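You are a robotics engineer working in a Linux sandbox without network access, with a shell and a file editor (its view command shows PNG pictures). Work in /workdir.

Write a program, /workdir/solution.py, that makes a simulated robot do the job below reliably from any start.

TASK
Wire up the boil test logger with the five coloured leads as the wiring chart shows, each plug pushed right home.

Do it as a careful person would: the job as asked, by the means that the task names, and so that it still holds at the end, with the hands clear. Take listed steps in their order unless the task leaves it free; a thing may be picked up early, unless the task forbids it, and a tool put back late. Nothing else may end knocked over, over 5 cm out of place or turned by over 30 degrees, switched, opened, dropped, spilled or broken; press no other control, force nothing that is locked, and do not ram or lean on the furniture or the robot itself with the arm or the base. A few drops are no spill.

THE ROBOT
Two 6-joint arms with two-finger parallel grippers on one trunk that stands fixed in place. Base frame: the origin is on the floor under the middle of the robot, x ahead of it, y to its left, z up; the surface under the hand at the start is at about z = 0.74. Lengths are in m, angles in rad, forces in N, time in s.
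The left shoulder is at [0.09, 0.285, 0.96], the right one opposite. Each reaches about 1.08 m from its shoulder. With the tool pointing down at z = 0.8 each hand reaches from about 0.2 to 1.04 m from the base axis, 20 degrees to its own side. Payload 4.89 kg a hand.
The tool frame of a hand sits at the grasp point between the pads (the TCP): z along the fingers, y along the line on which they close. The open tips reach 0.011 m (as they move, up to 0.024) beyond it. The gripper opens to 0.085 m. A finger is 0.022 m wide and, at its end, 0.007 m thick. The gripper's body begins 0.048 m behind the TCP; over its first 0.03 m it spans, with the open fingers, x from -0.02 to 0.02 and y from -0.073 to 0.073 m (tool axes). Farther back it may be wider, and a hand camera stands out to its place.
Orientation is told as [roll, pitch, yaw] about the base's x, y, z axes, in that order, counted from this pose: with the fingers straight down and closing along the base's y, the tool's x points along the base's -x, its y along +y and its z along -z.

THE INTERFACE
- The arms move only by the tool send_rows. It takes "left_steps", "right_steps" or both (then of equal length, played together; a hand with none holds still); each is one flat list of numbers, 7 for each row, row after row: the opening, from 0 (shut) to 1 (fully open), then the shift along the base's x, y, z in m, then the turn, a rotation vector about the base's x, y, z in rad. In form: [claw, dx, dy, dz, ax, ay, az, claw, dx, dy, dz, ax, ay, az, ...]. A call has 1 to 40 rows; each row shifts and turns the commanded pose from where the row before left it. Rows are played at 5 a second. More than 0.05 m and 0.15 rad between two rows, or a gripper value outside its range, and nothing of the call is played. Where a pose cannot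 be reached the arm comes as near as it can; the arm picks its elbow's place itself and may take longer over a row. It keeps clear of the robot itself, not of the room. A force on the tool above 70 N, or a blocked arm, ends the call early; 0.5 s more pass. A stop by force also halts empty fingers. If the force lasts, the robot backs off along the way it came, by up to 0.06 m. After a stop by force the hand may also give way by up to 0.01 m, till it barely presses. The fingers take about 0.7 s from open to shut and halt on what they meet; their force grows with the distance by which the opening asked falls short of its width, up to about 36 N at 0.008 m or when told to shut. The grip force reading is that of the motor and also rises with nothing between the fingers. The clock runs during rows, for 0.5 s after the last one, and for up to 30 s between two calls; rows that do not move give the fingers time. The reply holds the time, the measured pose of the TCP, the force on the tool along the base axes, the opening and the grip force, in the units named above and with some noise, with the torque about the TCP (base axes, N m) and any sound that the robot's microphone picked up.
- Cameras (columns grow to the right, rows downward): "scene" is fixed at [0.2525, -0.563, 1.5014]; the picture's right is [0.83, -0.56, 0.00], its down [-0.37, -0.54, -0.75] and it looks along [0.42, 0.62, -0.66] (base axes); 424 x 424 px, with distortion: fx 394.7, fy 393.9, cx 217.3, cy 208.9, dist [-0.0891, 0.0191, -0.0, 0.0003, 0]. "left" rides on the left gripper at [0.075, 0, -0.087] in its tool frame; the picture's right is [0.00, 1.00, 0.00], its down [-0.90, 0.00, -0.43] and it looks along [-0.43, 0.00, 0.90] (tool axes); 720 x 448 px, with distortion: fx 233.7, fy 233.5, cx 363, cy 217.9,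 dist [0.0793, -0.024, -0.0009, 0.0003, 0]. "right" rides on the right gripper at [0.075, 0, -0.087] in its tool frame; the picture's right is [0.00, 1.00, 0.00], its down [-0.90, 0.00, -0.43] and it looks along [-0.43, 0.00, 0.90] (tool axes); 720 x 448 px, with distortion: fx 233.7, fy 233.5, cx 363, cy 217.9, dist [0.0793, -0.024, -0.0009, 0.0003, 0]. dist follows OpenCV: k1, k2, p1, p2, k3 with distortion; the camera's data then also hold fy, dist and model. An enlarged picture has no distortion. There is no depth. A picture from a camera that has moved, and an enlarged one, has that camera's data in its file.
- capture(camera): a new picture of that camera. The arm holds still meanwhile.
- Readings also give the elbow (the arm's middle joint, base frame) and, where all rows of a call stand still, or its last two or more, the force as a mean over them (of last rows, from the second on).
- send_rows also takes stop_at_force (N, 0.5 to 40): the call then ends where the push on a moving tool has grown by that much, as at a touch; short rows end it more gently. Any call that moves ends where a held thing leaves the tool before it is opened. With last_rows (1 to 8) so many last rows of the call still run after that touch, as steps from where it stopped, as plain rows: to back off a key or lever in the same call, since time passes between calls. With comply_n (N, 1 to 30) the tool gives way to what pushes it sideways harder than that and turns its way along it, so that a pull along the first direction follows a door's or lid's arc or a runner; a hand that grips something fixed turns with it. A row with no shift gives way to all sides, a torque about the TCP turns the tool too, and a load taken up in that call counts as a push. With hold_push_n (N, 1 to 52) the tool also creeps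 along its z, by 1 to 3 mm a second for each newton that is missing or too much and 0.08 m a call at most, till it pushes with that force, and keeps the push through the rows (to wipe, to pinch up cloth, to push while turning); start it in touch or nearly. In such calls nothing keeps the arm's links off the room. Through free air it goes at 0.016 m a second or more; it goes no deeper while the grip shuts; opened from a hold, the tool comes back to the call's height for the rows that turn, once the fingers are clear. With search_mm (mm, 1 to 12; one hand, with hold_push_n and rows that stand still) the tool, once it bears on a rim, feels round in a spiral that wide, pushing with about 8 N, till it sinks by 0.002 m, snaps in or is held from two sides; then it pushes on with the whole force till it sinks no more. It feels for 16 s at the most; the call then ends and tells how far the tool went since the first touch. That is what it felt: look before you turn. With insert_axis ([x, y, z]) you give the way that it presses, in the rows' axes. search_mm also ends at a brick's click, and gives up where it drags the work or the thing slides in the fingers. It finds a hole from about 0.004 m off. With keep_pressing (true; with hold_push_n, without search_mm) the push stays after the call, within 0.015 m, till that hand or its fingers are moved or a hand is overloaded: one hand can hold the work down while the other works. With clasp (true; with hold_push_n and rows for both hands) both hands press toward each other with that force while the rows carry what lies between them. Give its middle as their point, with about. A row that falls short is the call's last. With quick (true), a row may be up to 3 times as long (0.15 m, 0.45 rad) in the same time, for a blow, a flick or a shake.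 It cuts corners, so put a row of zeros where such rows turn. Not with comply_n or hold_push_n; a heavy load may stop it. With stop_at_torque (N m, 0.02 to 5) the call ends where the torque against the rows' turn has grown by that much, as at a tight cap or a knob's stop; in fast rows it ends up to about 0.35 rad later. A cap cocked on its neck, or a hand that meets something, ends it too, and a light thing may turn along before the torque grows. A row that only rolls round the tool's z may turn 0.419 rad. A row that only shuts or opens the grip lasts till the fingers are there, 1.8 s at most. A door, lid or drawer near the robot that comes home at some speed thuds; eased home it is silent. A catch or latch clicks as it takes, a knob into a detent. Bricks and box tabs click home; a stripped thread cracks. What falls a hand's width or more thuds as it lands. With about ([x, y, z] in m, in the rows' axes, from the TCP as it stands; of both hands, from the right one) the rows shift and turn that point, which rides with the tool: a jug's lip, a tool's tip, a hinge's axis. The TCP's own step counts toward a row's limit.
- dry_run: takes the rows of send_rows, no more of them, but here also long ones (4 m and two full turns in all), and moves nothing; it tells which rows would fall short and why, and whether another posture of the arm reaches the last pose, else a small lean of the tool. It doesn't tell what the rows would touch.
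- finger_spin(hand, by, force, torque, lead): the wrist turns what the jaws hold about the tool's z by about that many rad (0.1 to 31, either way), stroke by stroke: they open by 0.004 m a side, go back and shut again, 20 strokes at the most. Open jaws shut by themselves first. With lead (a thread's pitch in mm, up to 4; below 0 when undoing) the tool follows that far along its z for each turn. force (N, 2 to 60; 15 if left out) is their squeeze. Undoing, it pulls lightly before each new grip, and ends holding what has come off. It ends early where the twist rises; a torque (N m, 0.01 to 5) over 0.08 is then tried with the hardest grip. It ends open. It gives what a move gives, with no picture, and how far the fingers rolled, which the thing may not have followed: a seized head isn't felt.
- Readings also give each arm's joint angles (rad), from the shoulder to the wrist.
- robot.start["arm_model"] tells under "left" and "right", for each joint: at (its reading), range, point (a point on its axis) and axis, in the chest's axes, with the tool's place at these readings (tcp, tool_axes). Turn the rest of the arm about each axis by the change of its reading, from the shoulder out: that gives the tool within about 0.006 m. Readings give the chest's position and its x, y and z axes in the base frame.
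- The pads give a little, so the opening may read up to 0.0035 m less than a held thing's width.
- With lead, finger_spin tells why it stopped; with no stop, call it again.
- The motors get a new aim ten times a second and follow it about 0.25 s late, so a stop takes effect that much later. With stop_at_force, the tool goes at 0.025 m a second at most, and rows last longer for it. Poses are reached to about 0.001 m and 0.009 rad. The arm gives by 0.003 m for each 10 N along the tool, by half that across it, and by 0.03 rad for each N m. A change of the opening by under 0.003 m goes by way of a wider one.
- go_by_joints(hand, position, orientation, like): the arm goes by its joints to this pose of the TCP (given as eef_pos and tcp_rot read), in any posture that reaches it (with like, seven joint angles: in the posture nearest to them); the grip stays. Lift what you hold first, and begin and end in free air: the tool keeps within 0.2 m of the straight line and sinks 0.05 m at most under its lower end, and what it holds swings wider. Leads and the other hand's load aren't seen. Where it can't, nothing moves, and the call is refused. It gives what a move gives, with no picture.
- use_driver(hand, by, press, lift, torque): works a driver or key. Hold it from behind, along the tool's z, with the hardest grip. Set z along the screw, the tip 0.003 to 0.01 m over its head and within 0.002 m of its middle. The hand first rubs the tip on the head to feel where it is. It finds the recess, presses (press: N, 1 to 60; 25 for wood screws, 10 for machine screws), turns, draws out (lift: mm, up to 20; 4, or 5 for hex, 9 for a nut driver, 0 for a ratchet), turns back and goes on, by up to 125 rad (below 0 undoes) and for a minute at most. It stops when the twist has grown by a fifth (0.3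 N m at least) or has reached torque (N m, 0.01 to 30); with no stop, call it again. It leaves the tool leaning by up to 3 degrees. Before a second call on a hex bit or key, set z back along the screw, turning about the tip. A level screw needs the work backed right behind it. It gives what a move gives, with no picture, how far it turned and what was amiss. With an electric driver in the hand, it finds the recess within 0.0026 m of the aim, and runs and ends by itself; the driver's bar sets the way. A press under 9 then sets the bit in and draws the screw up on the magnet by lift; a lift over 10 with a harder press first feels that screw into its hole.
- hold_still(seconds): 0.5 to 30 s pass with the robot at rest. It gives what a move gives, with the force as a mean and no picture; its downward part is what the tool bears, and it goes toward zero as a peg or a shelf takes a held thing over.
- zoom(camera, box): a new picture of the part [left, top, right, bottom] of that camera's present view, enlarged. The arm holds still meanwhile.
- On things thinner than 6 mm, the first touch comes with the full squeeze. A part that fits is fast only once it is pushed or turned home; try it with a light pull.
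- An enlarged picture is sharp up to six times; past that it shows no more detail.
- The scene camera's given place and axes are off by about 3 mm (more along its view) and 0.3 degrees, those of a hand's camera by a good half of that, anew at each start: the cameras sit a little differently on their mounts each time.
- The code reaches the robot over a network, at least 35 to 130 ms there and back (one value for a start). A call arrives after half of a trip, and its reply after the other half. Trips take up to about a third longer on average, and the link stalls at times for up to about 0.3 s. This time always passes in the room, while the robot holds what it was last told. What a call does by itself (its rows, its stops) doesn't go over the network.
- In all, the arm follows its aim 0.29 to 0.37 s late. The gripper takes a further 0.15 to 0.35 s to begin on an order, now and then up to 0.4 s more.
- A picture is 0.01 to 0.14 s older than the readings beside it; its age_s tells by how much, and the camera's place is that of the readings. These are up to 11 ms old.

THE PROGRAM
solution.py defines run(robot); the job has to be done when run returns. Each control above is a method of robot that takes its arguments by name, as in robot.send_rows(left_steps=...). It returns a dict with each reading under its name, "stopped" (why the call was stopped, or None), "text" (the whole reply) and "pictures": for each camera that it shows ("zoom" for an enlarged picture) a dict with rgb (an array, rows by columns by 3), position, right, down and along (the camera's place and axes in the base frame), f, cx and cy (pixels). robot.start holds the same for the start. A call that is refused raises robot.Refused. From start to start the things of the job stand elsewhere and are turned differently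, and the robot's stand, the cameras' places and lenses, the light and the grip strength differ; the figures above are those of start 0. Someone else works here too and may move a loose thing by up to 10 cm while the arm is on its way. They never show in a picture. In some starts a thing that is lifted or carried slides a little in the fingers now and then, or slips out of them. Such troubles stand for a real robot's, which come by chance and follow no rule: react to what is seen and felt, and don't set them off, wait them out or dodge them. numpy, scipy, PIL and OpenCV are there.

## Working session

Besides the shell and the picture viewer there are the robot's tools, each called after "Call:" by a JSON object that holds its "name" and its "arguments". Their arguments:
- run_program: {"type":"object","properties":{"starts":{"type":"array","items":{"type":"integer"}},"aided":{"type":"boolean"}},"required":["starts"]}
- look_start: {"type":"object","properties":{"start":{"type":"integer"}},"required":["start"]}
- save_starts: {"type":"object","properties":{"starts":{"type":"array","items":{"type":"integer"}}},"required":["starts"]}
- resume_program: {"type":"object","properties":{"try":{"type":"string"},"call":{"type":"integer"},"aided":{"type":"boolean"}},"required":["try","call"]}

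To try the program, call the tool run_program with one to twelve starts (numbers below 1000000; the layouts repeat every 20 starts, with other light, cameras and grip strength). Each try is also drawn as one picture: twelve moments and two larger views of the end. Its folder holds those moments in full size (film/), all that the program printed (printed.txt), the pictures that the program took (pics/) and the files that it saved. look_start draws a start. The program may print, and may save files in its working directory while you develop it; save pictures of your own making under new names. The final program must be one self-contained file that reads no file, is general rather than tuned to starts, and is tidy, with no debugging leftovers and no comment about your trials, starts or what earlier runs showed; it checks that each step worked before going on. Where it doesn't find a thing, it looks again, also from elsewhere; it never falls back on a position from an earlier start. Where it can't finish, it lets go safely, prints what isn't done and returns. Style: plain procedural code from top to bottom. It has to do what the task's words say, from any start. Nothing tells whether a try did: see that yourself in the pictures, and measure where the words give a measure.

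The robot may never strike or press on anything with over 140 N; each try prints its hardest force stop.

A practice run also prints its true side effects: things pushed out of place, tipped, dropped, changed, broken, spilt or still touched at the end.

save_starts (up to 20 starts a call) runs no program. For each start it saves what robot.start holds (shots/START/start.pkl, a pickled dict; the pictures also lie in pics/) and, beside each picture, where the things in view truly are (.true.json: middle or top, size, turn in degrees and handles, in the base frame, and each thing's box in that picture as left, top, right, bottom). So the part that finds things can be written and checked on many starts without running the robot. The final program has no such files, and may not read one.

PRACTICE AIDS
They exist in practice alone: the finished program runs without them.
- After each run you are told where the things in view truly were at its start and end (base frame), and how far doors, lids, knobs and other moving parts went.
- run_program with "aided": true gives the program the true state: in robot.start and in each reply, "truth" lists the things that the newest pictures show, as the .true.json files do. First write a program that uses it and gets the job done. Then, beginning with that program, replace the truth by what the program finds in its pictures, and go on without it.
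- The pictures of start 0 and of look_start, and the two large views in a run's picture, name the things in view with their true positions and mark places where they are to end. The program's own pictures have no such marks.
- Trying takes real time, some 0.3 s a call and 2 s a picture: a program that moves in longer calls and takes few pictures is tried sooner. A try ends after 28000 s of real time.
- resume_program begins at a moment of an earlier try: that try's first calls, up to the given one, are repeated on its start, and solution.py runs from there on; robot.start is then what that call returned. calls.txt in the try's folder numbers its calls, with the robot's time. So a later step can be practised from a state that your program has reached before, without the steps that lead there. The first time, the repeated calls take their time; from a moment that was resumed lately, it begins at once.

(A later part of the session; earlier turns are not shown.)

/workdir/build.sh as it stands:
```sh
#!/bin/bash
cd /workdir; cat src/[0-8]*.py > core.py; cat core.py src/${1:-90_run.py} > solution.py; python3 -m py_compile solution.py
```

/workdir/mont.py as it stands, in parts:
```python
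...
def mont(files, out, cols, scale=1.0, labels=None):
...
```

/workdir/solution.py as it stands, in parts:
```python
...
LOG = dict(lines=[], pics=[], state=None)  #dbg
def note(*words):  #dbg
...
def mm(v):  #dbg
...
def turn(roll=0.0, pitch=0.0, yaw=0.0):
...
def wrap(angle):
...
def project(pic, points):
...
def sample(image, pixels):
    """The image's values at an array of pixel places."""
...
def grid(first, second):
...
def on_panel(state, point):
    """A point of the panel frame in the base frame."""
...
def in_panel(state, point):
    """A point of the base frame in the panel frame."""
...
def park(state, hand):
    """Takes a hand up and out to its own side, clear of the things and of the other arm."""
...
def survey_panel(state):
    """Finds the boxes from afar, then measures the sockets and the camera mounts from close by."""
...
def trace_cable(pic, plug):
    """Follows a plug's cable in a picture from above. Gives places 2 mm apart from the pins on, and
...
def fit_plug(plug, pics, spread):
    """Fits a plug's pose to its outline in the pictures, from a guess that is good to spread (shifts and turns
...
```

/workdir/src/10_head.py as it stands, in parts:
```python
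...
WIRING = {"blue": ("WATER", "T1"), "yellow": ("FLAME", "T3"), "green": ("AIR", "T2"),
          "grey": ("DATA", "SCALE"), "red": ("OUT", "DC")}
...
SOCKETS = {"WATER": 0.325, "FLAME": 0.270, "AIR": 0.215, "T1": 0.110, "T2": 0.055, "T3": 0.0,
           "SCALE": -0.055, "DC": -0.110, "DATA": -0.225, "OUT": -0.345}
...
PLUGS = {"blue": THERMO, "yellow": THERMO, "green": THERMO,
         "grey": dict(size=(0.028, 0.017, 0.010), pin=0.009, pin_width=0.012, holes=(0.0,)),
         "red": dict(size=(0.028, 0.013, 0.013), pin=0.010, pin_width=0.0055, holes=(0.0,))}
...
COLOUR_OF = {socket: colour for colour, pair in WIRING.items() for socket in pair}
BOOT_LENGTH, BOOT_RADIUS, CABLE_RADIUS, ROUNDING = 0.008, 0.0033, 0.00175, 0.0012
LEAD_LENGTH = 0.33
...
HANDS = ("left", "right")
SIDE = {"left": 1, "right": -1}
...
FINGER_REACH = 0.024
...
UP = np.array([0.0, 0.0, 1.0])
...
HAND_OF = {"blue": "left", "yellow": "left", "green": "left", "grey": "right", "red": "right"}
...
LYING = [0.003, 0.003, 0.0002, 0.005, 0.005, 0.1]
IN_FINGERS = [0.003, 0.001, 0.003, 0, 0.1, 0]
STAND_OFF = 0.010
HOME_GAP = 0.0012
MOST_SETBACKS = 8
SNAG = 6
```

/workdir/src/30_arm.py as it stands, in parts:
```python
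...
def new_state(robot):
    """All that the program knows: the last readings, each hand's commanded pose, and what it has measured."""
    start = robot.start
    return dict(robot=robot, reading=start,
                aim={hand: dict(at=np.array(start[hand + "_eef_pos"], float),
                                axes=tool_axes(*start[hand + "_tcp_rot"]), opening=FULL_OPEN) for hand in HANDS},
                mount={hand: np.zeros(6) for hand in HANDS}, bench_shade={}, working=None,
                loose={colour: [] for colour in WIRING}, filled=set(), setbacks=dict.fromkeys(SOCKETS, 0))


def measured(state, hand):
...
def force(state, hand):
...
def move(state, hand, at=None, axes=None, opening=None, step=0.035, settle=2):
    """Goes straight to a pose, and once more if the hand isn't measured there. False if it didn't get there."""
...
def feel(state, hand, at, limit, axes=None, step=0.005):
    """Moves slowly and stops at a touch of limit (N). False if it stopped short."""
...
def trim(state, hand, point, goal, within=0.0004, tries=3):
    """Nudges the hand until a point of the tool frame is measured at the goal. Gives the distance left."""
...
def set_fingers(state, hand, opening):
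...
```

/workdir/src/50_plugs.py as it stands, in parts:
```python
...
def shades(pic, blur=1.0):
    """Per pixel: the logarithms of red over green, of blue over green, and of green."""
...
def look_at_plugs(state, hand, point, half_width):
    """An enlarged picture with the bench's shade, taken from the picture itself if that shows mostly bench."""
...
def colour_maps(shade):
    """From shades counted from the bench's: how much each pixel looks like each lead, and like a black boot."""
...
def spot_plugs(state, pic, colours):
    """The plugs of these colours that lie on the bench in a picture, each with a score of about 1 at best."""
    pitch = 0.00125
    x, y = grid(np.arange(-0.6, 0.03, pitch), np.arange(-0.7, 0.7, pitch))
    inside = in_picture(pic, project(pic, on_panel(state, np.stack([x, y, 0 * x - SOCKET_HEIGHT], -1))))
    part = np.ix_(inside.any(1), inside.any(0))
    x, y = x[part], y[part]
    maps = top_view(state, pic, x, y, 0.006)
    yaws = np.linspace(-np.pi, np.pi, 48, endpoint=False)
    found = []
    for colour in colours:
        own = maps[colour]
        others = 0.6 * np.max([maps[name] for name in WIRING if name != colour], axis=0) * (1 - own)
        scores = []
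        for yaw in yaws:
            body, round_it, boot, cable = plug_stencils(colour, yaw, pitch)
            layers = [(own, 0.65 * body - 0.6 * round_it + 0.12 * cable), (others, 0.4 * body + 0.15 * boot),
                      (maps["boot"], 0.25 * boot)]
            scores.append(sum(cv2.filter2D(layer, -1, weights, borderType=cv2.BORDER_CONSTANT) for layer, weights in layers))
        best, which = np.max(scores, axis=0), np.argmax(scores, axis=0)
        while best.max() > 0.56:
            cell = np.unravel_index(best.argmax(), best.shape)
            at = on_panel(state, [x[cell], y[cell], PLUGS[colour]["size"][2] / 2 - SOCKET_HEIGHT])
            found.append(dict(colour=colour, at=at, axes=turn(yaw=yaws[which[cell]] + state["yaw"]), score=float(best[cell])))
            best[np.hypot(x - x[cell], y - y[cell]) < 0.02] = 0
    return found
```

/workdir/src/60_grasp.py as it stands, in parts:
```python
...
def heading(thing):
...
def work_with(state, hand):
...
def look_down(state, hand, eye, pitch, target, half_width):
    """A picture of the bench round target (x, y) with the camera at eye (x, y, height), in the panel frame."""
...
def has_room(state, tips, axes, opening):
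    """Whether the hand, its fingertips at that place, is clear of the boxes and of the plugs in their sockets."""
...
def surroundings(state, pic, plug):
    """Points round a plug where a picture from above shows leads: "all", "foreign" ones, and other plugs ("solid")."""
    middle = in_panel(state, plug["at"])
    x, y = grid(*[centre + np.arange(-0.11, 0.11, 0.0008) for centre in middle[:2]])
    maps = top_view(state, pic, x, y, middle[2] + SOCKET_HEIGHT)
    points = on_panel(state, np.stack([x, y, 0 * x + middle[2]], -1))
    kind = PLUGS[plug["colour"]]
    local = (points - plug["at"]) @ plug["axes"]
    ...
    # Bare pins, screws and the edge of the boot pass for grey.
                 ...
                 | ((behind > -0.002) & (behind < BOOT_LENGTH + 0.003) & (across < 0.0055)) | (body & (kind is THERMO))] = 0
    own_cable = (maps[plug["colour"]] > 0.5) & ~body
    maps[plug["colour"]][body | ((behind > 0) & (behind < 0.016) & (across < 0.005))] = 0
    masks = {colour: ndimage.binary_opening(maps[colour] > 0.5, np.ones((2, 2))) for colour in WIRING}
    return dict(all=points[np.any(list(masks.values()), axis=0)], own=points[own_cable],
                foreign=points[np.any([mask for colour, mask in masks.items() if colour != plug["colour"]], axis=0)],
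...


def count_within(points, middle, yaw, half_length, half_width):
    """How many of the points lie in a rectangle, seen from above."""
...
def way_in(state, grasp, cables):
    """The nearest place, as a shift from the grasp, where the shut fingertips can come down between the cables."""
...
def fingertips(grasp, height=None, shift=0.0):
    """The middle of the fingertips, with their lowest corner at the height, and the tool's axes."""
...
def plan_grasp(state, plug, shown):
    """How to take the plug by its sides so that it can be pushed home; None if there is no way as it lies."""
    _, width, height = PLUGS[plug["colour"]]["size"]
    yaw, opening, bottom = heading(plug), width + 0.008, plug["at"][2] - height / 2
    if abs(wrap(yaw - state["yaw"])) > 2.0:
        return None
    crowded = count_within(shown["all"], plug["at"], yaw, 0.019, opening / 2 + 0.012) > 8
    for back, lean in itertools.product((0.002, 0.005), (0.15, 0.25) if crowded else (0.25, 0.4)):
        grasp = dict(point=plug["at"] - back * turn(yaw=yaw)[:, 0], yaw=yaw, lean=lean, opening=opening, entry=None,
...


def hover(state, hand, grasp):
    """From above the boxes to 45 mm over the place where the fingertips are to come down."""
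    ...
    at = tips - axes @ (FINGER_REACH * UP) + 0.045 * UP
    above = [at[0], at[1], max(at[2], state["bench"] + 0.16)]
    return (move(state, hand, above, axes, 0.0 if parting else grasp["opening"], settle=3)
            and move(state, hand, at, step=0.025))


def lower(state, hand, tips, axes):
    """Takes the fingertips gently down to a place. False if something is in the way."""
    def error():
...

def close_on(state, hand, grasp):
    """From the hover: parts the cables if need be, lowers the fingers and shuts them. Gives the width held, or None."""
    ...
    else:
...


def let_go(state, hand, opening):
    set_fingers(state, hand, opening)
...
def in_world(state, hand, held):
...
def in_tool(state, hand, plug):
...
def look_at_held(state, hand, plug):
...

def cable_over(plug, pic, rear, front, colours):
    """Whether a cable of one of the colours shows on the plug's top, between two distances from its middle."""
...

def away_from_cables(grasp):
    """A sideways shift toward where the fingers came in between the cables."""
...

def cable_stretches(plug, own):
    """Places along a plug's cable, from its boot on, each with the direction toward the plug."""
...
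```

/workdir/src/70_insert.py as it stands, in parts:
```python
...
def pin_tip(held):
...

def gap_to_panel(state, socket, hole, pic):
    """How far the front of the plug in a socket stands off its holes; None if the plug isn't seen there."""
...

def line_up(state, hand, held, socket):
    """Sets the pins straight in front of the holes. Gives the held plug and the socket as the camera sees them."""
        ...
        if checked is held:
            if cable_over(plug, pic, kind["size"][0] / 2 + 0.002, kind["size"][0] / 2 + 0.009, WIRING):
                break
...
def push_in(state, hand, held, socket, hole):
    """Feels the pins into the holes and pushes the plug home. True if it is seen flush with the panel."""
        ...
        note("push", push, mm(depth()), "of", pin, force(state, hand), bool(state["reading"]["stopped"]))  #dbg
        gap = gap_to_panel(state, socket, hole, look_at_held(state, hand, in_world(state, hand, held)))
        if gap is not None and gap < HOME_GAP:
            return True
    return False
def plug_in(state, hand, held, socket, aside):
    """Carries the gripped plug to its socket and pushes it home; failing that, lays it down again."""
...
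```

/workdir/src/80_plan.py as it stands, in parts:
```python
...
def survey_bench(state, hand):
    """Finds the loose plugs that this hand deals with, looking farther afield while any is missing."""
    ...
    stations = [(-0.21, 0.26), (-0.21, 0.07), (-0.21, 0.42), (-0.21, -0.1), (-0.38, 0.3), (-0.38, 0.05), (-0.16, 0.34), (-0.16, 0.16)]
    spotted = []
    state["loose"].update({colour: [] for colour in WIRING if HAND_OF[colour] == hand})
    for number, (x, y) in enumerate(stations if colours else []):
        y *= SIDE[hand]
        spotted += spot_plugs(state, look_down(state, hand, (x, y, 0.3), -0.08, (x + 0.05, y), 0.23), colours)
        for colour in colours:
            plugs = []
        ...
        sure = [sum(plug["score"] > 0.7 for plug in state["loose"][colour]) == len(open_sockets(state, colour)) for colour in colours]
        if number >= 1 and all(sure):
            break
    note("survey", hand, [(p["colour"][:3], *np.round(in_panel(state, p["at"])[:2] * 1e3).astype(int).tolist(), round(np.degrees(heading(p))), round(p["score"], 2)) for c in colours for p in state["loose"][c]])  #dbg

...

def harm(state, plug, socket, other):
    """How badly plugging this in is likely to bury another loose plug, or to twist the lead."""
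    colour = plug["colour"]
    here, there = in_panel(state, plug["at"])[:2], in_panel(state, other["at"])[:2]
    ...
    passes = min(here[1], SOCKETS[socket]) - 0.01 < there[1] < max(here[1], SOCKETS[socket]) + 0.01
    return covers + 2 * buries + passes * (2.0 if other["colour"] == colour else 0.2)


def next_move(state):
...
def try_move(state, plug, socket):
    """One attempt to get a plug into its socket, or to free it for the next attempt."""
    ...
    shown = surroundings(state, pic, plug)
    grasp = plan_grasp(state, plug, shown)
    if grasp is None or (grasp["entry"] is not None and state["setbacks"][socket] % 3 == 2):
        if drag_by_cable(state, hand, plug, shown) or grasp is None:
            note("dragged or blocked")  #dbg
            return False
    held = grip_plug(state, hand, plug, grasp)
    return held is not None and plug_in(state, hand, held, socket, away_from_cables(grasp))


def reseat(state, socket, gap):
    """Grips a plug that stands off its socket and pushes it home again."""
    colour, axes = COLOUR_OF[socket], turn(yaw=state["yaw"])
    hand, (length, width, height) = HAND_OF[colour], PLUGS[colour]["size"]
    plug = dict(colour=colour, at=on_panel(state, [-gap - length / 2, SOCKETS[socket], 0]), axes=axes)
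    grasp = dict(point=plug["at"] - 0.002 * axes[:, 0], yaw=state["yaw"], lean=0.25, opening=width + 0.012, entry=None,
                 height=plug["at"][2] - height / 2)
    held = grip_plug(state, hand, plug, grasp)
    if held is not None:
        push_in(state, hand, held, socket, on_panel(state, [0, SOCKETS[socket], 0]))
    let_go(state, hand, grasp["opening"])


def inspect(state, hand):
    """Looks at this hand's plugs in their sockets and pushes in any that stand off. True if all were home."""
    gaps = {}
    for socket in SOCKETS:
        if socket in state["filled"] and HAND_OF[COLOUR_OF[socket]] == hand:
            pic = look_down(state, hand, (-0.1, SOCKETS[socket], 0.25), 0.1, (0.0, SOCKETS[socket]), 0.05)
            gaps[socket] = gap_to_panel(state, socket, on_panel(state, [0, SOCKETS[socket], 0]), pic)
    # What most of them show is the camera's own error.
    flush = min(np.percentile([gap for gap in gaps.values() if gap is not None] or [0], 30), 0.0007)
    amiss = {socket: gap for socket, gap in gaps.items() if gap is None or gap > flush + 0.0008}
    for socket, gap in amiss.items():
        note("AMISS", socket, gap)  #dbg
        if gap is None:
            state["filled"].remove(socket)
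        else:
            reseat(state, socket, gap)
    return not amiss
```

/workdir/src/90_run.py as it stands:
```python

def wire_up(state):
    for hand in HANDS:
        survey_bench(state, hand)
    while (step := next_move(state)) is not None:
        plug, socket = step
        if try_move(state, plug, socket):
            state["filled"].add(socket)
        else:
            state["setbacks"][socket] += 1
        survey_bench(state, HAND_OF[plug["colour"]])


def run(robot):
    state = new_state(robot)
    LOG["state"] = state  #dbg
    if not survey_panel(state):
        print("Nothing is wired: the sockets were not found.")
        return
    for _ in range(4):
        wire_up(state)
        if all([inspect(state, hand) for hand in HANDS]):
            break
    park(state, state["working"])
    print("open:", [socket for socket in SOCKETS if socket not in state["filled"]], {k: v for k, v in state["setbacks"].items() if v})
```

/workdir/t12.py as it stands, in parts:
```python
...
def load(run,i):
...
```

View /workdir/v/a.png

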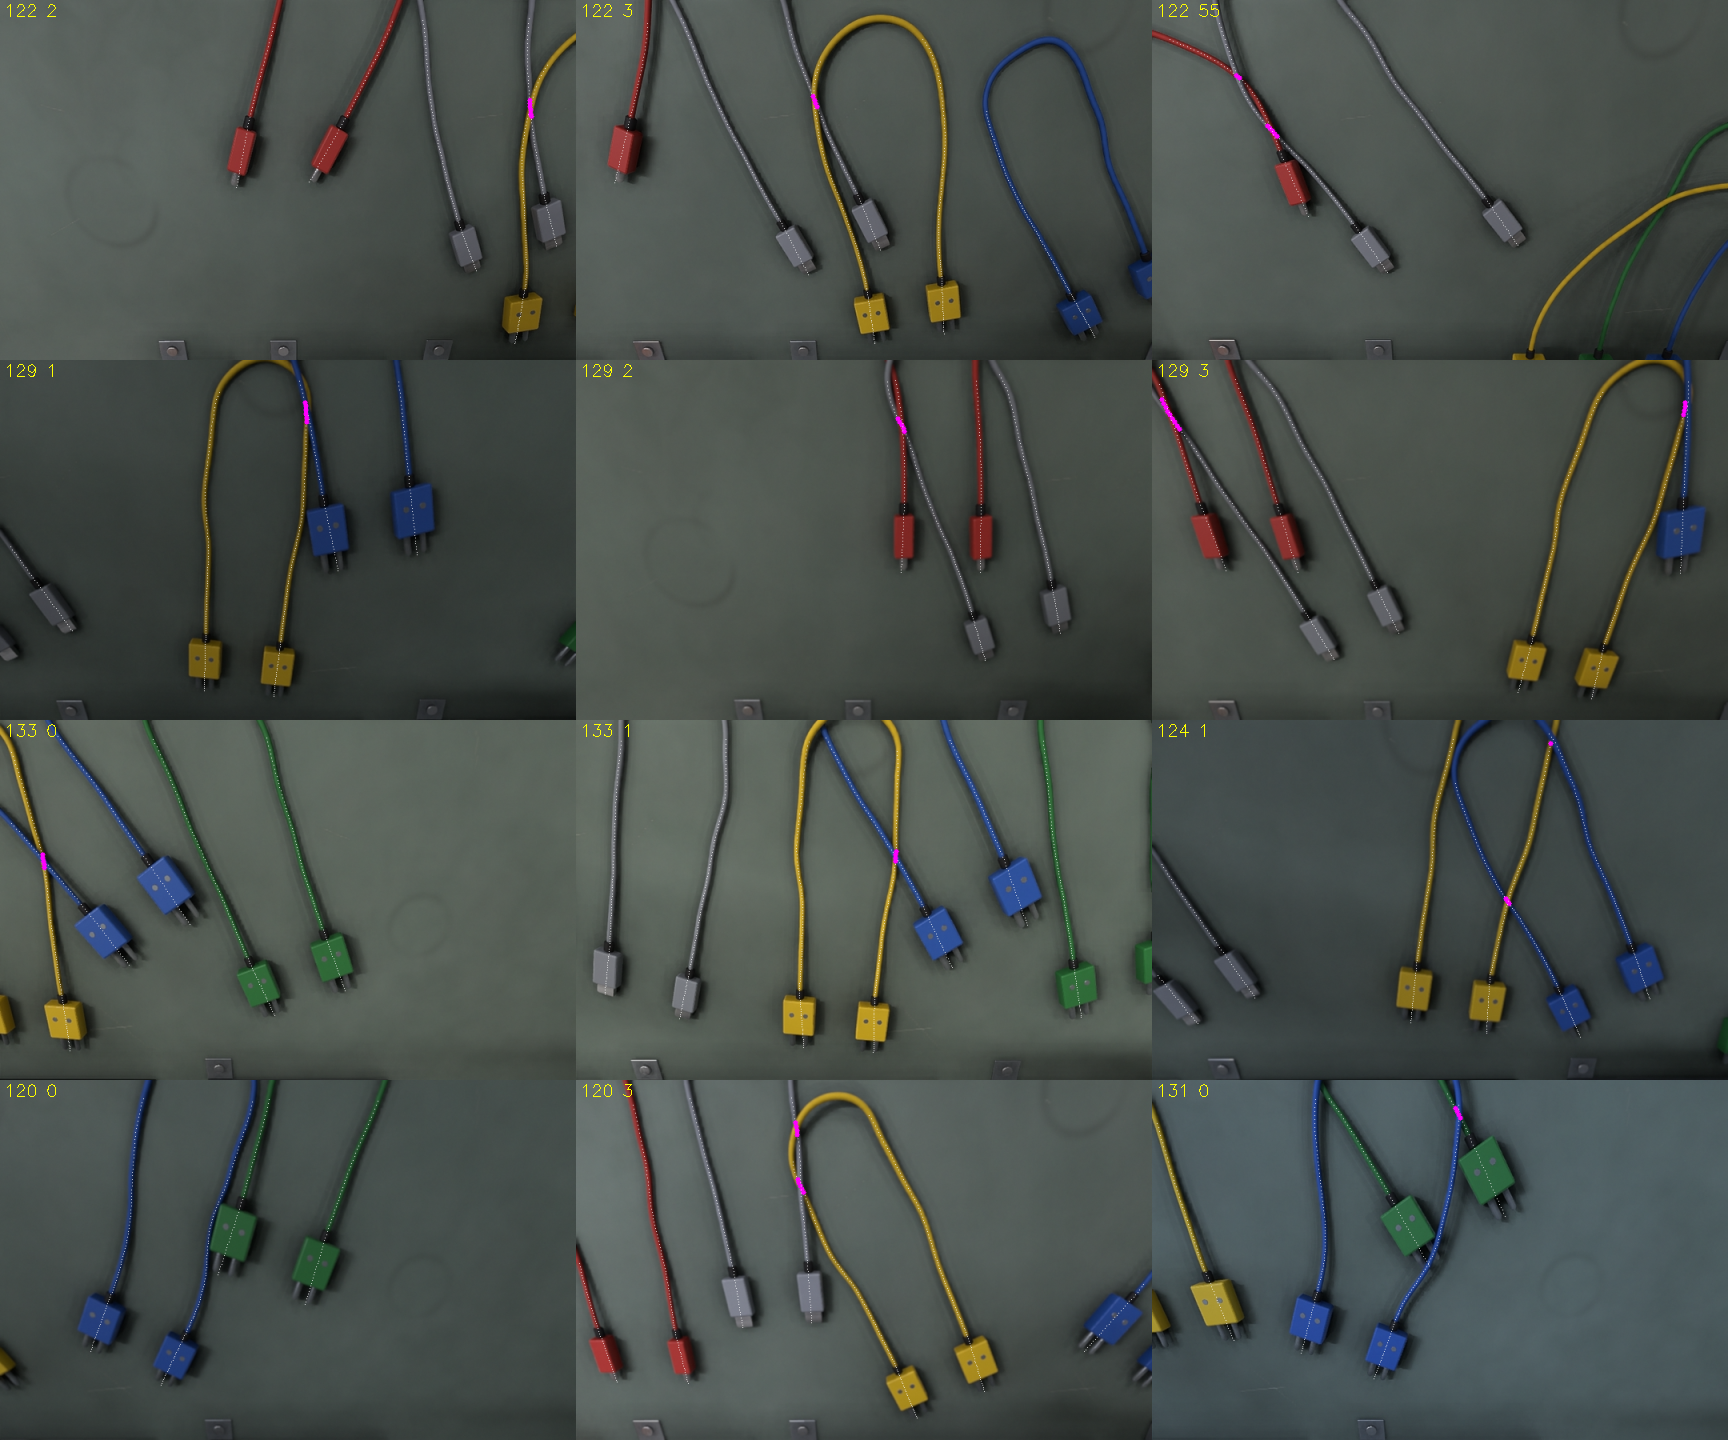

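```bash
cd /workdir && cp -r src src_r011 && rm src/93_exp.py && python3 - <<'EOF'
import re
def sub(path, old, new):
    s=open(path).read(); assert s.count(old)==1, (path, old[:50], s.count(old)); open(path,'w').write(s.replace(old,new))
def between(path, a, b, new):
    s=open(path).read(); i=s.index(a); j=s.index(b,i) if b else len(s); open(path,'w').write(s[:i]+new+s[j:])

sub('src/50_plugs.py','''        best, which = np.max(scores, axis=0), np.argmax(scores, axis=0)
''','''        # Plugs in their sockets seem to lie at the foot of the panel.
        best, which = np.max(scores, axis=0) * (x < -0.011), np.argmax(scores, axis=0)
''')
G='src/60_grasp.py'
sub(G,'''    own_cable = (maps[plug["colour"]] > 0.5) & ~body
''','')
sub(G,''', own=points[own_cable],''',',')
sub(G,'''    yaw, opening, bottom = heading(plug), width + 0.008, plug["at"][2] - height / 2
''','''    yaw, bottom = heading(plug), plug["at"][2] - height / 2
''')
sub(G,'''    crowded = count_within(shown["all"], plug["at"], yaw, 0.019, opening / 2 + 0.012) > 8
''','''    crowded = count_within(shown["all"], plug["at"], yaw, 0.019, width / 2 + 0.016) > 8
    opening = width + (0.01 if crowded else 0.008)
''')
sub(G,'''    above = [at[0], at[1], max(at[2], state["bench"] + 0.16)]
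    return (move(state, hand, above, axes, 0.0 if parting else grasp["opening"], settle=3)
            and move(state, hand, at, step=0.025))
''','''    move(state, hand, [at[0], at[1], max(at[2], state["bench"] + 0.16)], axes, 0.0 if parting else grasp["opening"], settle=3)
    return np.linalg.norm((measured(state, hand)[0] - at)[:2]) < 0.04 and move(state, hand, at, axes, step=0.025)
''')
between(G,'def close_on(','def let_go(','''def part_cables(state, hand, grasp):
    """From the hover: comes down between the cables with shut fingers, pushes them off the grasp and opens."""
    entry = grasp["entry"]
    tips, axes = fingertips(grasp, grasp["parting"], entry)
    if not lower(state, hand, tips, axes):
        return False
    if entry.any():
        at, beyond = state["aim"][hand]["at"] - entry, -0.004 * entry / np.linalg.norm(entry)
        beyond *= has_room(state, tips - entry + beyond, axes, 0.0)
        if not (feel(state, hand, at + beyond, 4) and feel(state, hand, at, 4)):
            return False
    set_fingers(state, hand, grasp["opening"])
    return True


def stand_over(state, hand, grasp, height):
    """Takes the fingertips, at a height above the bench's things, over the grasp. False if there is no room."""
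    tips, axes = fingertips(grasp, height)
    if not (has_room(state, *fingertips(grasp), grasp["opening"] - 0.004)
            and feel(state, hand, tips - axes @ (FINGER_REACH * UP), 4, axes)):
        return False
    return trim(state, hand, FINGER_REACH * UP, tips, within=0.001, tries=1) < 0.003


''')
between(G,'def cable_over(','def away_from_cables(','''def cable_span(plug, pic, rear, front, colours):
    """The share of the plug's width over which a cable shows on top, between two distances from its middle."""
    _, width, height = PLUGS[plug["colour"]]["size"]
    along, across = grid(np.linspace(rear, front, 20), np.linspace(-width / 2, width / 2, 20))
    points = plug["at"] + np.stack([along, across, 0 * along + height / 2], -1) @ plug["axes"].T
    maps = colour_maps(sample(shades(pic, 2.0), project(pic, points)) - pic["bench"])
    span = max(((maps[colour] > 0.9).sum(0) > 2).mean() for colour in colours if colour != "grey")
    note("cable span", rear, round(span, 2))  if span else 0  #dbg
    return span


def centre_on_plug(state, hand, plug, grasp):
    """Brings the open fingers just over the plug, following it if it shifts. Gives the plug and the grasp, or None."""
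    if not hover(state, hand, grasp):
        return None
    for attempt in range(4):
        seen = fit_plug(plug, [look_at_plugs(state, hand, plug["at"], 0.05)], LYING)
        shift, swing = np.linalg.norm(seen["at"] - plug["at"]), wrap(heading(seen) - heading(plug))
        note("hover", attempt, mm((seen["at"] - plug["at"]) @ plug["axes"]), round(swing, 3), round(seen["agreement"], 2))  #dbg
        if seen["agreement"] < 0.35 or shift > 0.012 or abs(swing) > 0.4:
            return None
        grasp = dict(grasp, point=seen["at"] + turn(yaw=swing) @ (grasp["point"] - plug["at"]), yaw=heading(seen))
        plug = seen
        if grasp["entry"] is None:
            return (plug, grasp) if stand_over(state, hand, grasp, grasp["height"] + 0.022) else None
        if attempt and shift < 0.002 and abs(swing) < 0.06:
            return plug, grasp
        if not (stand_over(state, hand, grasp, grasp["parting"]) if attempt else part_cables(state, hand, grasp)):
            return None
    return None


def grip_plug(state, hand, plug, grasp):
    """Takes a plug by its sides where it lies. Gives its pose in the tool frame; None if that failed."""
    colour = plug["colour"]
    centred = centre_on_plug(state, hand, plug, grasp)
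    if centred is None or not lower(state, hand, *fingertips(centred[1])):
        return None
    width = set_fingers(state, hand, 0.0)
    note("width", width, force(state, hand))  #dbg
    if abs(width - PLUGS[colour]["size"][1]) < 0.0013:
        sides = measured(state, hand)[1][:, 1]
        ahead = np.cross(sides, UP) / np.linalg.norm(np.cross(sides, UP))
        plug = dict(centred[0], axes=np.stack([ahead, sides, np.cross(ahead, sides)], -1))
        pic = look_at_held(state, hand, plug)
        level = fit_plug(plug, [pic], [0.003, 0.002, 0.0001, 0, 0, 0])
        outline = fit_plug(level, [pic], IN_FINGERS)
        propped = abs(outline["axes"][2, 0]) > 0.08 or outline["at"][2] - level["at"][2] > 0.003
        note("gripped", mm((level["at"] - plug["at"]) @ plug["axes"]), round(level["agreement"], 2), "free", mm((outline["at"] - level["at"]) @ plug["axes"]), Rotation.from_matrix(plug["axes"].T @ outline["axes"]).as_rotvec().round(3)[1], round(outline["agreement"], 2), "PROPPED" if propped else "")  #dbg
        if outline["agreement"] > 0.5 and cable_span(level, pic, -0.004, 0.006, set(WIRING) - {colour}) < 0.12:
            return dict(in_tool(state, hand, outline if propped else level), outline=in_tool(state, hand, outline))
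    set_fingers(state, hand, grasp["opening"])
    return None


''')
between(G,'def cable_stretches(',None,'''def plan_drag(state, plug, pic, shown):
    """Where to pinch a plug's own cable, and the fingertips' poses that draw it back and turn it toward the panel."""
    places, covered = trace_cable(pic, plug)
    boot = np.argmin(np.linalg.norm(places - plug["at"] + (PLUGS[plug["colour"]]["size"][0] / 2 + 0.014) * plug["axes"][:, 0], axis=1))
    for index, lean in itertools.product(range(boot, len(places) - 4, 3), (0.0, 0.15)):
        tangent = places[index - 4] - places[index + 4]
        yaw = np.arctan2(tangent[1], tangent[0])
        swing = np.clip(wrap(state["yaw"] - yaw), -1.6, 1.6)
        grasp = dict(point=places[index], yaw=state["yaw"] + wrap(2 * (yaw + swing / 2 - state["yaw"])) / 2 - swing / 2, lean=lean,
                     opening=0.014, height=state["bench"] + (0.003 if index <= boot + 3 and not lean else 0.001), parting=state["bench"] + 0.014)
        grasp["entry"] = way_in(state, grasp, shown["foreign"])
        if grasp["entry"] is None or covered[index - 7:index + 8].any() or count_within(shown["solid"], places[index], yaw, 0.012, 0.017) > 5:
            continue
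        shift = away_from_cables(grasp) - 0.055 * turn(yaw=yaw + swing / 2 if abs(swing) < 1.6 else state["yaw"])[:, 0]
        steps = [(0.0, 0.004), (0.5, 0.005), (1.0, 0.005), (1.0, 0.002)]
        grasp["path"] = [(share * shift + lift * UP, share * swing) for share, lift in steps]
        if all(has_room(state, *fingertips(dict(grasp, yaw=grasp["yaw"] + turned), shift=moved), grasp["opening"])
               for moved, turned in grasp["path"]):
            note("drag", 2 * (index - boot), lean, mm(grasp["entry"]), mm(shift), round(swing, 2))  #dbg
            return grasp
    return None


def cable_offset(state, hand, colour, grasp):
    """How far to the side of the grasp a cable of this colour runs in under the fingertips; None if none does."""
    pic = look_at_plugs(state, hand, grasp["point"], 0.05)
    along, across = grid(np.linspace(-0.014, -0.005, 10), np.linspace(-0.014, 0.014, 57))
    points = np.r_[grasp["point"][:2], state["bench"] + 0.004] + np.stack([along, across, 0 * along], -1) @ turn(yaw=grasp["yaw"]).T
    found = colour_maps(sample(shades(pic, 2.0), project(pic, points)) - pic["bench"])[colour] > 0.5
    note("cable offset", found.sum(), mm(np.median(across[found])) if found.any() else None)  #dbg
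    return np.median(across[found]) if found.sum() > 15 else None


def drag_by_cable(state, hand, colour, grasp):
    """Pinches a plug's cable and draws the plug out to where there is room to grip it."""
    if hover(state, hand, grasp) and part_cables(state, hand, grasp):
        offset = cable_offset(state, hand, colour, grasp) or 0.0
        grasp = dict(grasp, point=grasp["point"] + offset * turn(yaw=grasp["yaw"])[:, 1])
        if stand_over(state, hand, grasp, grasp["parting"]) and lower(state, hand, *fingertips(grasp)):
            set_fingers(state, hand, 0.0)
            note("pinched", state["reading"][hand + "_gripper_width"])  #dbg
            for moved, turned in grasp["path"]:
                tips, axes = fingertips(dict(grasp, yaw=grasp["yaw"] + turned), shift=moved)
                if not feel(state, hand, tips - axes @ (FINGER_REACH * UP), 3.5, axes):
                    note("drag stopped", state["reading"]["stopped"])  #dbg
                    break
    let_go(state, hand, grasp["opening"])
''')

I='src/70_insert.py'
sub(I,'''if cable_over(plug, pic, kind["size"][0] / 2 + 0.002, kind["size"][0] / 2 + 0.009, WIRING):''',
 '''if cable_span(plug, pic, kind["size"][0] / 2 + 0.001, kind["size"][0] / 2 + 0.01, WIRING) > 0.85:''')
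between(I,'def gap_to_panel(','def line_up(','''def plug_at_socket(state, socket, hole, pic):
    """The plug in a socket, with the gap between the middle of its front and the panel; None if it isn't seen there."""
    colour, axes = COLOUR_OF[socket], turn(yaw=state["yaw"])
    half = PLUGS[colour]["size"][0] / 2
    seen = fit_plug(dict(colour=colour, at=hole - half * axes[:, 0], axes=axes), [pic], [0.005, 0.002, 0.0001, 0.01, 0.01, 0.08])
    seen["gap"] = (hole - seen["at"] - half * seen["axes"][:, 0]) @ axes[:, 0]
    note("gap", socket, mm(seen["gap"]), "skew", round(np.degrees(heading(seen) - state["yaw"]), 1), round(seen["agreement"], 2))  #dbg
    return seen if seen["agreement"] > 0.45 else None


''')
sub(I,'''        gap = gap_to_panel(state, socket, hole, look_at_held(state, hand, in_world(state, hand, held)))
        if gap is not None and gap < HOME_GAP:
''','''        seen = plug_at_socket(state, socket, hole, look_at_held(state, hand, in_world(state, hand, held)))
        if seen is not None and seen["gap"] < HOME_GAP:
''')

P='src/80_plan.py'
sub(P,'''    spotted = []
''','''    pics, spotted = [], []
''')
sub(P,'''    for number, (x, y) in enumerate(stations if colours else []):
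        y *= SIDE[hand]
        spotted += spot_plugs(state, look_down(state, hand, (x, y, 0.3), -0.08, (x + 0.05, y), 0.23), colours)
''','''    for x, y in stations if colours else []:
        pics.append(look_down(state, hand, (x, y * SIDE[hand], 0.3), -0.08, (x + 0.05, y * SIDE[hand]), 0.23))
        spotted += spot_plugs(state, pics[-1], colours)
''')
sub(P,'''        if number >= 1 and all(sure):
            break
''','''        if len(pics) > 1 and all(sure):
            break
    for plug in (plug for colour in colours for plug in state["loose"][colour]):
        plug["cable"], plug["covered"] = max((trace_cable(pic, plug) for pic in pics), key=lambda trace: len(trace[0]))
    state["surveyed"].add(hand)
''')
sub(P,'''def harm(state, plug, socket, other):
    """How badly plugging this in is likely to bury another loose plug, or to twist the lead."""
''','''def towing(plug, other):
    """How likely lifting a plug is to tow the other along, because the other's cable lies over its own."""
    apart = np.linalg.norm((plug["cable"][:, None] - other["cable"])[..., :2], axis=-1)
    under, over = np.nonzero((apart < 0.008) & plug["covered"][:, None])
    return np.exp(-under / 120 - over / 90).max(initial=0.0)


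def harm(state, plug, socket, other):
    """How badly plugging this in is likely to tow or bury another loose plug, or to twist the lead."""
''')
sub(P,'''    return covers + 2 * buries + passes * (2.0 if other["colour"] == colour else 0.2)
''','''    return covers + 2 * buries + (2 * passes if other["colour"] == colour else 0.2 * passes + 6 * towing(plug, other))
''')
between(P,'    grasp = plan_grasp(state, plug, shown)','def inspect(','''    grasp = plan_grasp(state, plug, shown)
    if grasp is None or state["setbacks"][socket] % 3 == 2:
        pinch = plan_drag(state, plug, pic, shown)
        if pinch is not None:
            drag_by_cable(state, hand, plug["colour"], pinch)
        if pinch is not None or grasp is None:
            note("dragged or blocked")  #dbg
            return False
    held = grip_plug(state, hand, plug, grasp)
    return held is not None and plug_in(state, hand, held, socket, away_from_cables(grasp))


def reseat(state, socket, plug):
    """Grips a plug that stands off its socket or askew, sets it straight and pushes it home again."""
    hand, (_, width, height) = HAND_OF[plug["colour"]], PLUGS[plug["colour"]]["size"]
    grasp = dict(point=plug["at"] - 0.002 * plug["axes"][:, 0], yaw=heading(plug), lean=0.25, opening=width + 0.01, entry=None,
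                 height=plug["at"][2] - height / 2)
    state["filled"].remove(socket)
    held = grip_plug(state, hand, plug, grasp)
    state["filled"].add(socket)
    if held is not None:
        depth = in_panel(state, pin_tip(in_world(state, hand, held)))[0]
        axes = turn(yaw=state["yaw"]) @ held["axes"].T
        feel(state, hand, on_panel(state, [depth, SOCKETS[socket], 0]) - axes @ pin_tip(held), 15, axes)
        push_in(state, hand, held, socket, on_panel(state, [0, SOCKETS[socket], 0]))
    let_go(state, hand, grasp["opening"])


''')
between(P,'def inspect(',None,'''def inspect(state, hand):
    """Looks at this hand's plugs in their sockets. Gives those that aren't right home; a socket without one is open again."""
    plugs = {}
    for socket in [socket for socket in SOCKETS if socket in state["filled"] and HAND_OF[COLOUR_OF[socket]] == hand]:
        for x, aside in ((-0.1, 0.0), (-0.12, 0.05), (-0.12, -0.05)):
            pic = look_down(state, hand, (x, SOCKETS[socket] + aside, 0.24), 0.0, (0.0, SOCKETS[socket]), 0.05)
            plug = plug_at_socket(state, socket, on_panel(state, [0, SOCKETS[socket], 0]), pic)
            if plug is not None:
                plugs[socket] = plug
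                break
        else:
            state["filled"].remove(socket)
    # What most of them show is the camera's own error.
    flush = min(np.percentile([plug["gap"] for plug in plugs.values()] or [0], 30), 0.0007)
    return {socket: plug for socket, plug in plugs.items()
            if plug["gap"] > flush + 0.001 or abs(wrap(heading(plug) - state["yaw"])) > MOST_SKEW}
''')
sub('src/10_head.py','HOME_GAP = 0.0012\n','HOME_GAP = 0.0012\nMOST_SKEW = 0.07\n')
sub('src/10_head.py','BOOT_LENGTH, BOOT_RADIUS, CABLE_RADIUS, ROUNDING = 0.008, 0.0033, 0.00175, 0.0012','BOOT_LENGTH, BOOT_RADIUS, ROUNDING = 0.008, 0.0033, 0.0012')
sub('src/30_arm.py','filled=set(), setbacks','filled=set(), surveyed=set(), setbacks')
open('src/90_run.py','w').write('''

def wire_up(state):
    """Plugs in one plug after another, each chosen from a fresh look at the bench."""
    for hand in HANDS:
        survey_bench(state, hand)
    while (step := next_move(state)) is not None:
        plug, socket = step
        hand = HAND_OF[plug["colour"]]
        if hand in state["surveyed"]:
            state["surveyed"].clear()
            if try_move(state, plug, socket):
                state["filled"].add(socket)
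            else:
                state["setbacks"][socket] += 1
        survey_bench(state, hand)


def wire_and_check(state):
    """Wires, inspects and mends by turns. Gives the sockets whose plugs were not seen right home in the end."""
    for rounds_left in (3, 2, 1, 0):
        wire_up(state)
        amiss = {socket: plug for hand in HANDS for socket, plug in inspect(state, hand).items()}
        undone = [socket for socket in SOCKETS if socket in amiss or socket not in state["filled"]]
        note("AMISS", undone) if undone else 0  #dbg
        if not undone or not rounds_left:
            return undone
        for socket, plug in amiss.items():
            work_with(state, HAND_OF[plug["colour"]])
            reseat(state, socket, plug)


def put_down_whatever_is_held(state):
    hand = state["working"]
    at, axes = measured(state, hand)
    state["aim"][hand].update(at=at, axes=axes)
    if state["aim"][hand]["opening"] == 0:
        feel(state, hand, at - (at[2] - FINGER_REACH - state["bench"]) * UP, 3, step=0.003)
        let_go(state, hand, state["reading"][hand + "_gripper_width"] + 0.012)


def run(robot):
    state = new_state(robot)
    LOG["state"] = state  #dbg
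    try:
        if not survey_panel(state):
            print("Nothing is wired: the sockets were not found.")
            return
        undone = wire_and_check(state)
    except robot.Refused as refusal:
        print(f"The robot refused a step ({refusal}); the wiring is unchecked.")
        undone = [socket for socket in SOCKETS if socket not in state["filled"]]
        if state["working"] is not None:
            put_down_whatever_is_held(state)
    if state["working"] is not None:
        park(state, state["working"])
    if undone:
        print("Not done: no plug is right home in " + ", ".join(undone) + ".")
    print({k: v for k, v in state["setbacks"].items() if v})  #dbg
''')
EOF
./build.sh && python3 -m pyflakes solution.py 2>&1 | head; cat > t14.py <<'EOF'
# offline: tracing + towing numbers, drag plans
from t12 import *
ims=[]
for a in sys.argv[1:]:
    run,i,col=a.split(':'); st,p=load(run,int(i)); print(a)
    f=min(spot_plugs(st,p,[col]),key=lambda f:abs(project(p,f['at'])[0]-360)); plug=fit_plug(f,[p],LYING); sh=surroundings(st,p,plug)
    g=plan_grasp(st,plug,sh); d=plan_drag(st,plug,p,sh); im=p['rgb'][:,:,::-1].copy()
    for g,c in ((g,(0,255,255)),(d,(255,255,0))):
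      if g:
        for s,hw in ((0*UP,g['opening']/2+.007),(g['entry'],.007)):
            if s is not None: cv2.polylines(im,[project(p,g['point']+s+np.array([[-.011,-hw,0],[.011,-hw,0],[.011,hw,0],[-.011,hw,0]])@turn(yaw=g['yaw']).T).astype(np.int32)],True,c,1)
    if d: cv2.polylines(im,[project(p,np.array([d['point']+m for m,t in d['path']])).astype(np.int32)],False,(255,0,255),1)
    ims.append(im[:,100:620])
mont(ims,'v/a.png',4,0.8)
EOF
python3 t14.py 011_start122:77:red 011_start122:106:red 011_start129:32:grey 011_start129:38:red 011_start133:62:yellow 011_start133:72:yellow 011_start138:32:grey 011_start138:62:green
```

```text
python3.13: No module named pyflakes
011_start122:77:red
    drag 0 0.0 [0.2, -6.0, 0.0] [-54.3, -19.0, -0.0] -0.04
011_start122:106:red
    grasp 0.15 0.002 crowded [0.0, -6.0, 0.0]
    drag 0 0.0 [-1.7, -8.8, 0.0] [-58.5, -14.5, 0.0] 0.19
011_start129:32:grey
    drag 78 0.15 [0.0, 0.0, 0.0] [-50.9, -20.8, 0.0] -0.78
011_start129:38:red
    drag 12 0.15 [0.0, 0.0, 0.0] [-51.4, -19.5, 0.0] -0.73
011_start133:62:yellow
011_start133:72:yellow
    drag 0 0.0 [-0.3, 6.0, 0.0] [-55.8, 16.8, 0.0] -0.05
011_start138:32:grey
    drag 0 0.15 [0.0, 0.0, 0.0] [-54.0, 10.3, 0.0] 0.38
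011_start138:62:green
    drag 0 0.0 [-0.0, 0.0, 0.0] [-50.0, -23.0, 0.0] -0.86
```

View /workdir/v/a.png

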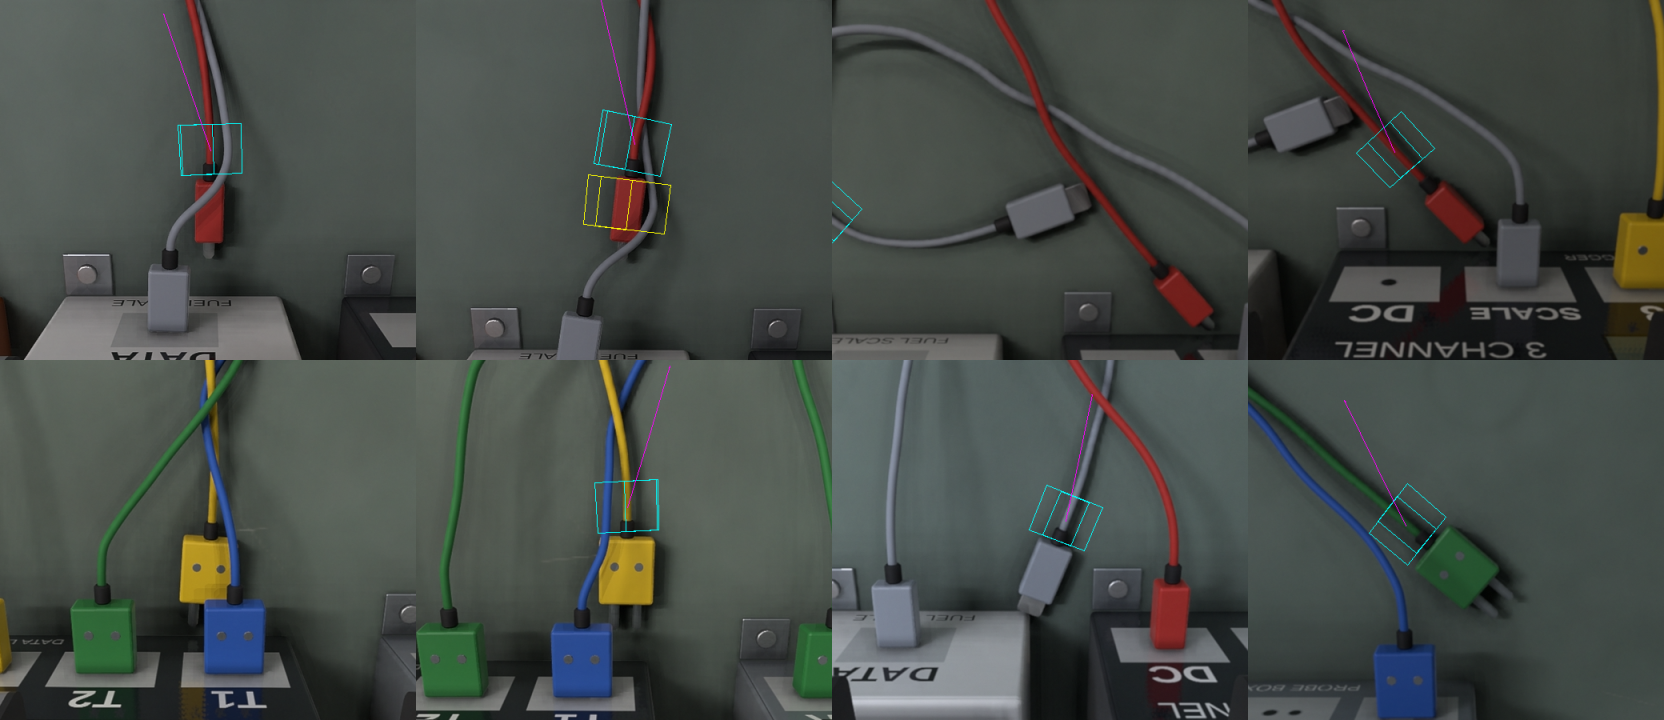

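```bash
cd /workdir && cat > ed.py <<'EOF'
def sub(path, old, new):
    s=open(path).read(); assert s.count(old)==1, (path, old[:50], s.count(old)); open(path,'w').write(s.replace(old,new))
def between(path, a, b, new):
    s=open(path).read(); i=s.index(a); j=s.index(b,i) if b else len(s); open(path,'w').write(s[:i]+new+s[j:])
EOF
python3 - <<'EOF'
from ed import *
G='src/60_grasp.py'
sub(G,'''def plan_drag(state, plug, pic, shown):
    """Where to pinch a plug's own cable, and the fingertips' poses that draw it back and turn it toward the panel."""
''','''def plan_drag(state, plug, pic, shown, skip):
    """Where to pinch a plug's own cable, if possible some places (skip) on from the boot, and the path that
    draws it back and turns it toward the panel."""
''')
sub(G,'''    for index, lean in itertools.product(range(boot, len(places) - 4, 3), (0.0, 0.15)):
''','''    indices = sorted(np.roll(np.arange(boot, len(places) - 4, 3), -skip), key=lambda index: covered[index - 6:index + 7].any())
    for index, lean in itertools.product(indices, (0.0, 0.15)):
''')
sub(G,''' or covered[index - 7:index + 8].any() or''',''' or''')
sub('src/80_plan.py','plan_drag(state, plug, pic, shown)','plan_drag(state, plug, pic, shown, 4 * (state["setbacks"][socket] // 3))')
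sub('t14.py','plan_drag(st,plug,p,sh)','plan_drag(st,plug,p,sh,0)')
EOF
./build.sh && python3 t14.py 011_start133:62:yellow 011_start122:106:red
```

```text
011_start133:62:yellow
    drag 0 0.0 [5.4, -9.4, 0.0] [-56.2, -18.2, 0.0] 0.06
011_start122:106:red
    grasp 0.15 0.002 crowded [0.0, -6.0, 0.0]
    drag 0 0.0 [-1.7, -8.8, 0.0] [-58.5, -14.5, 0.0] 0.19
```

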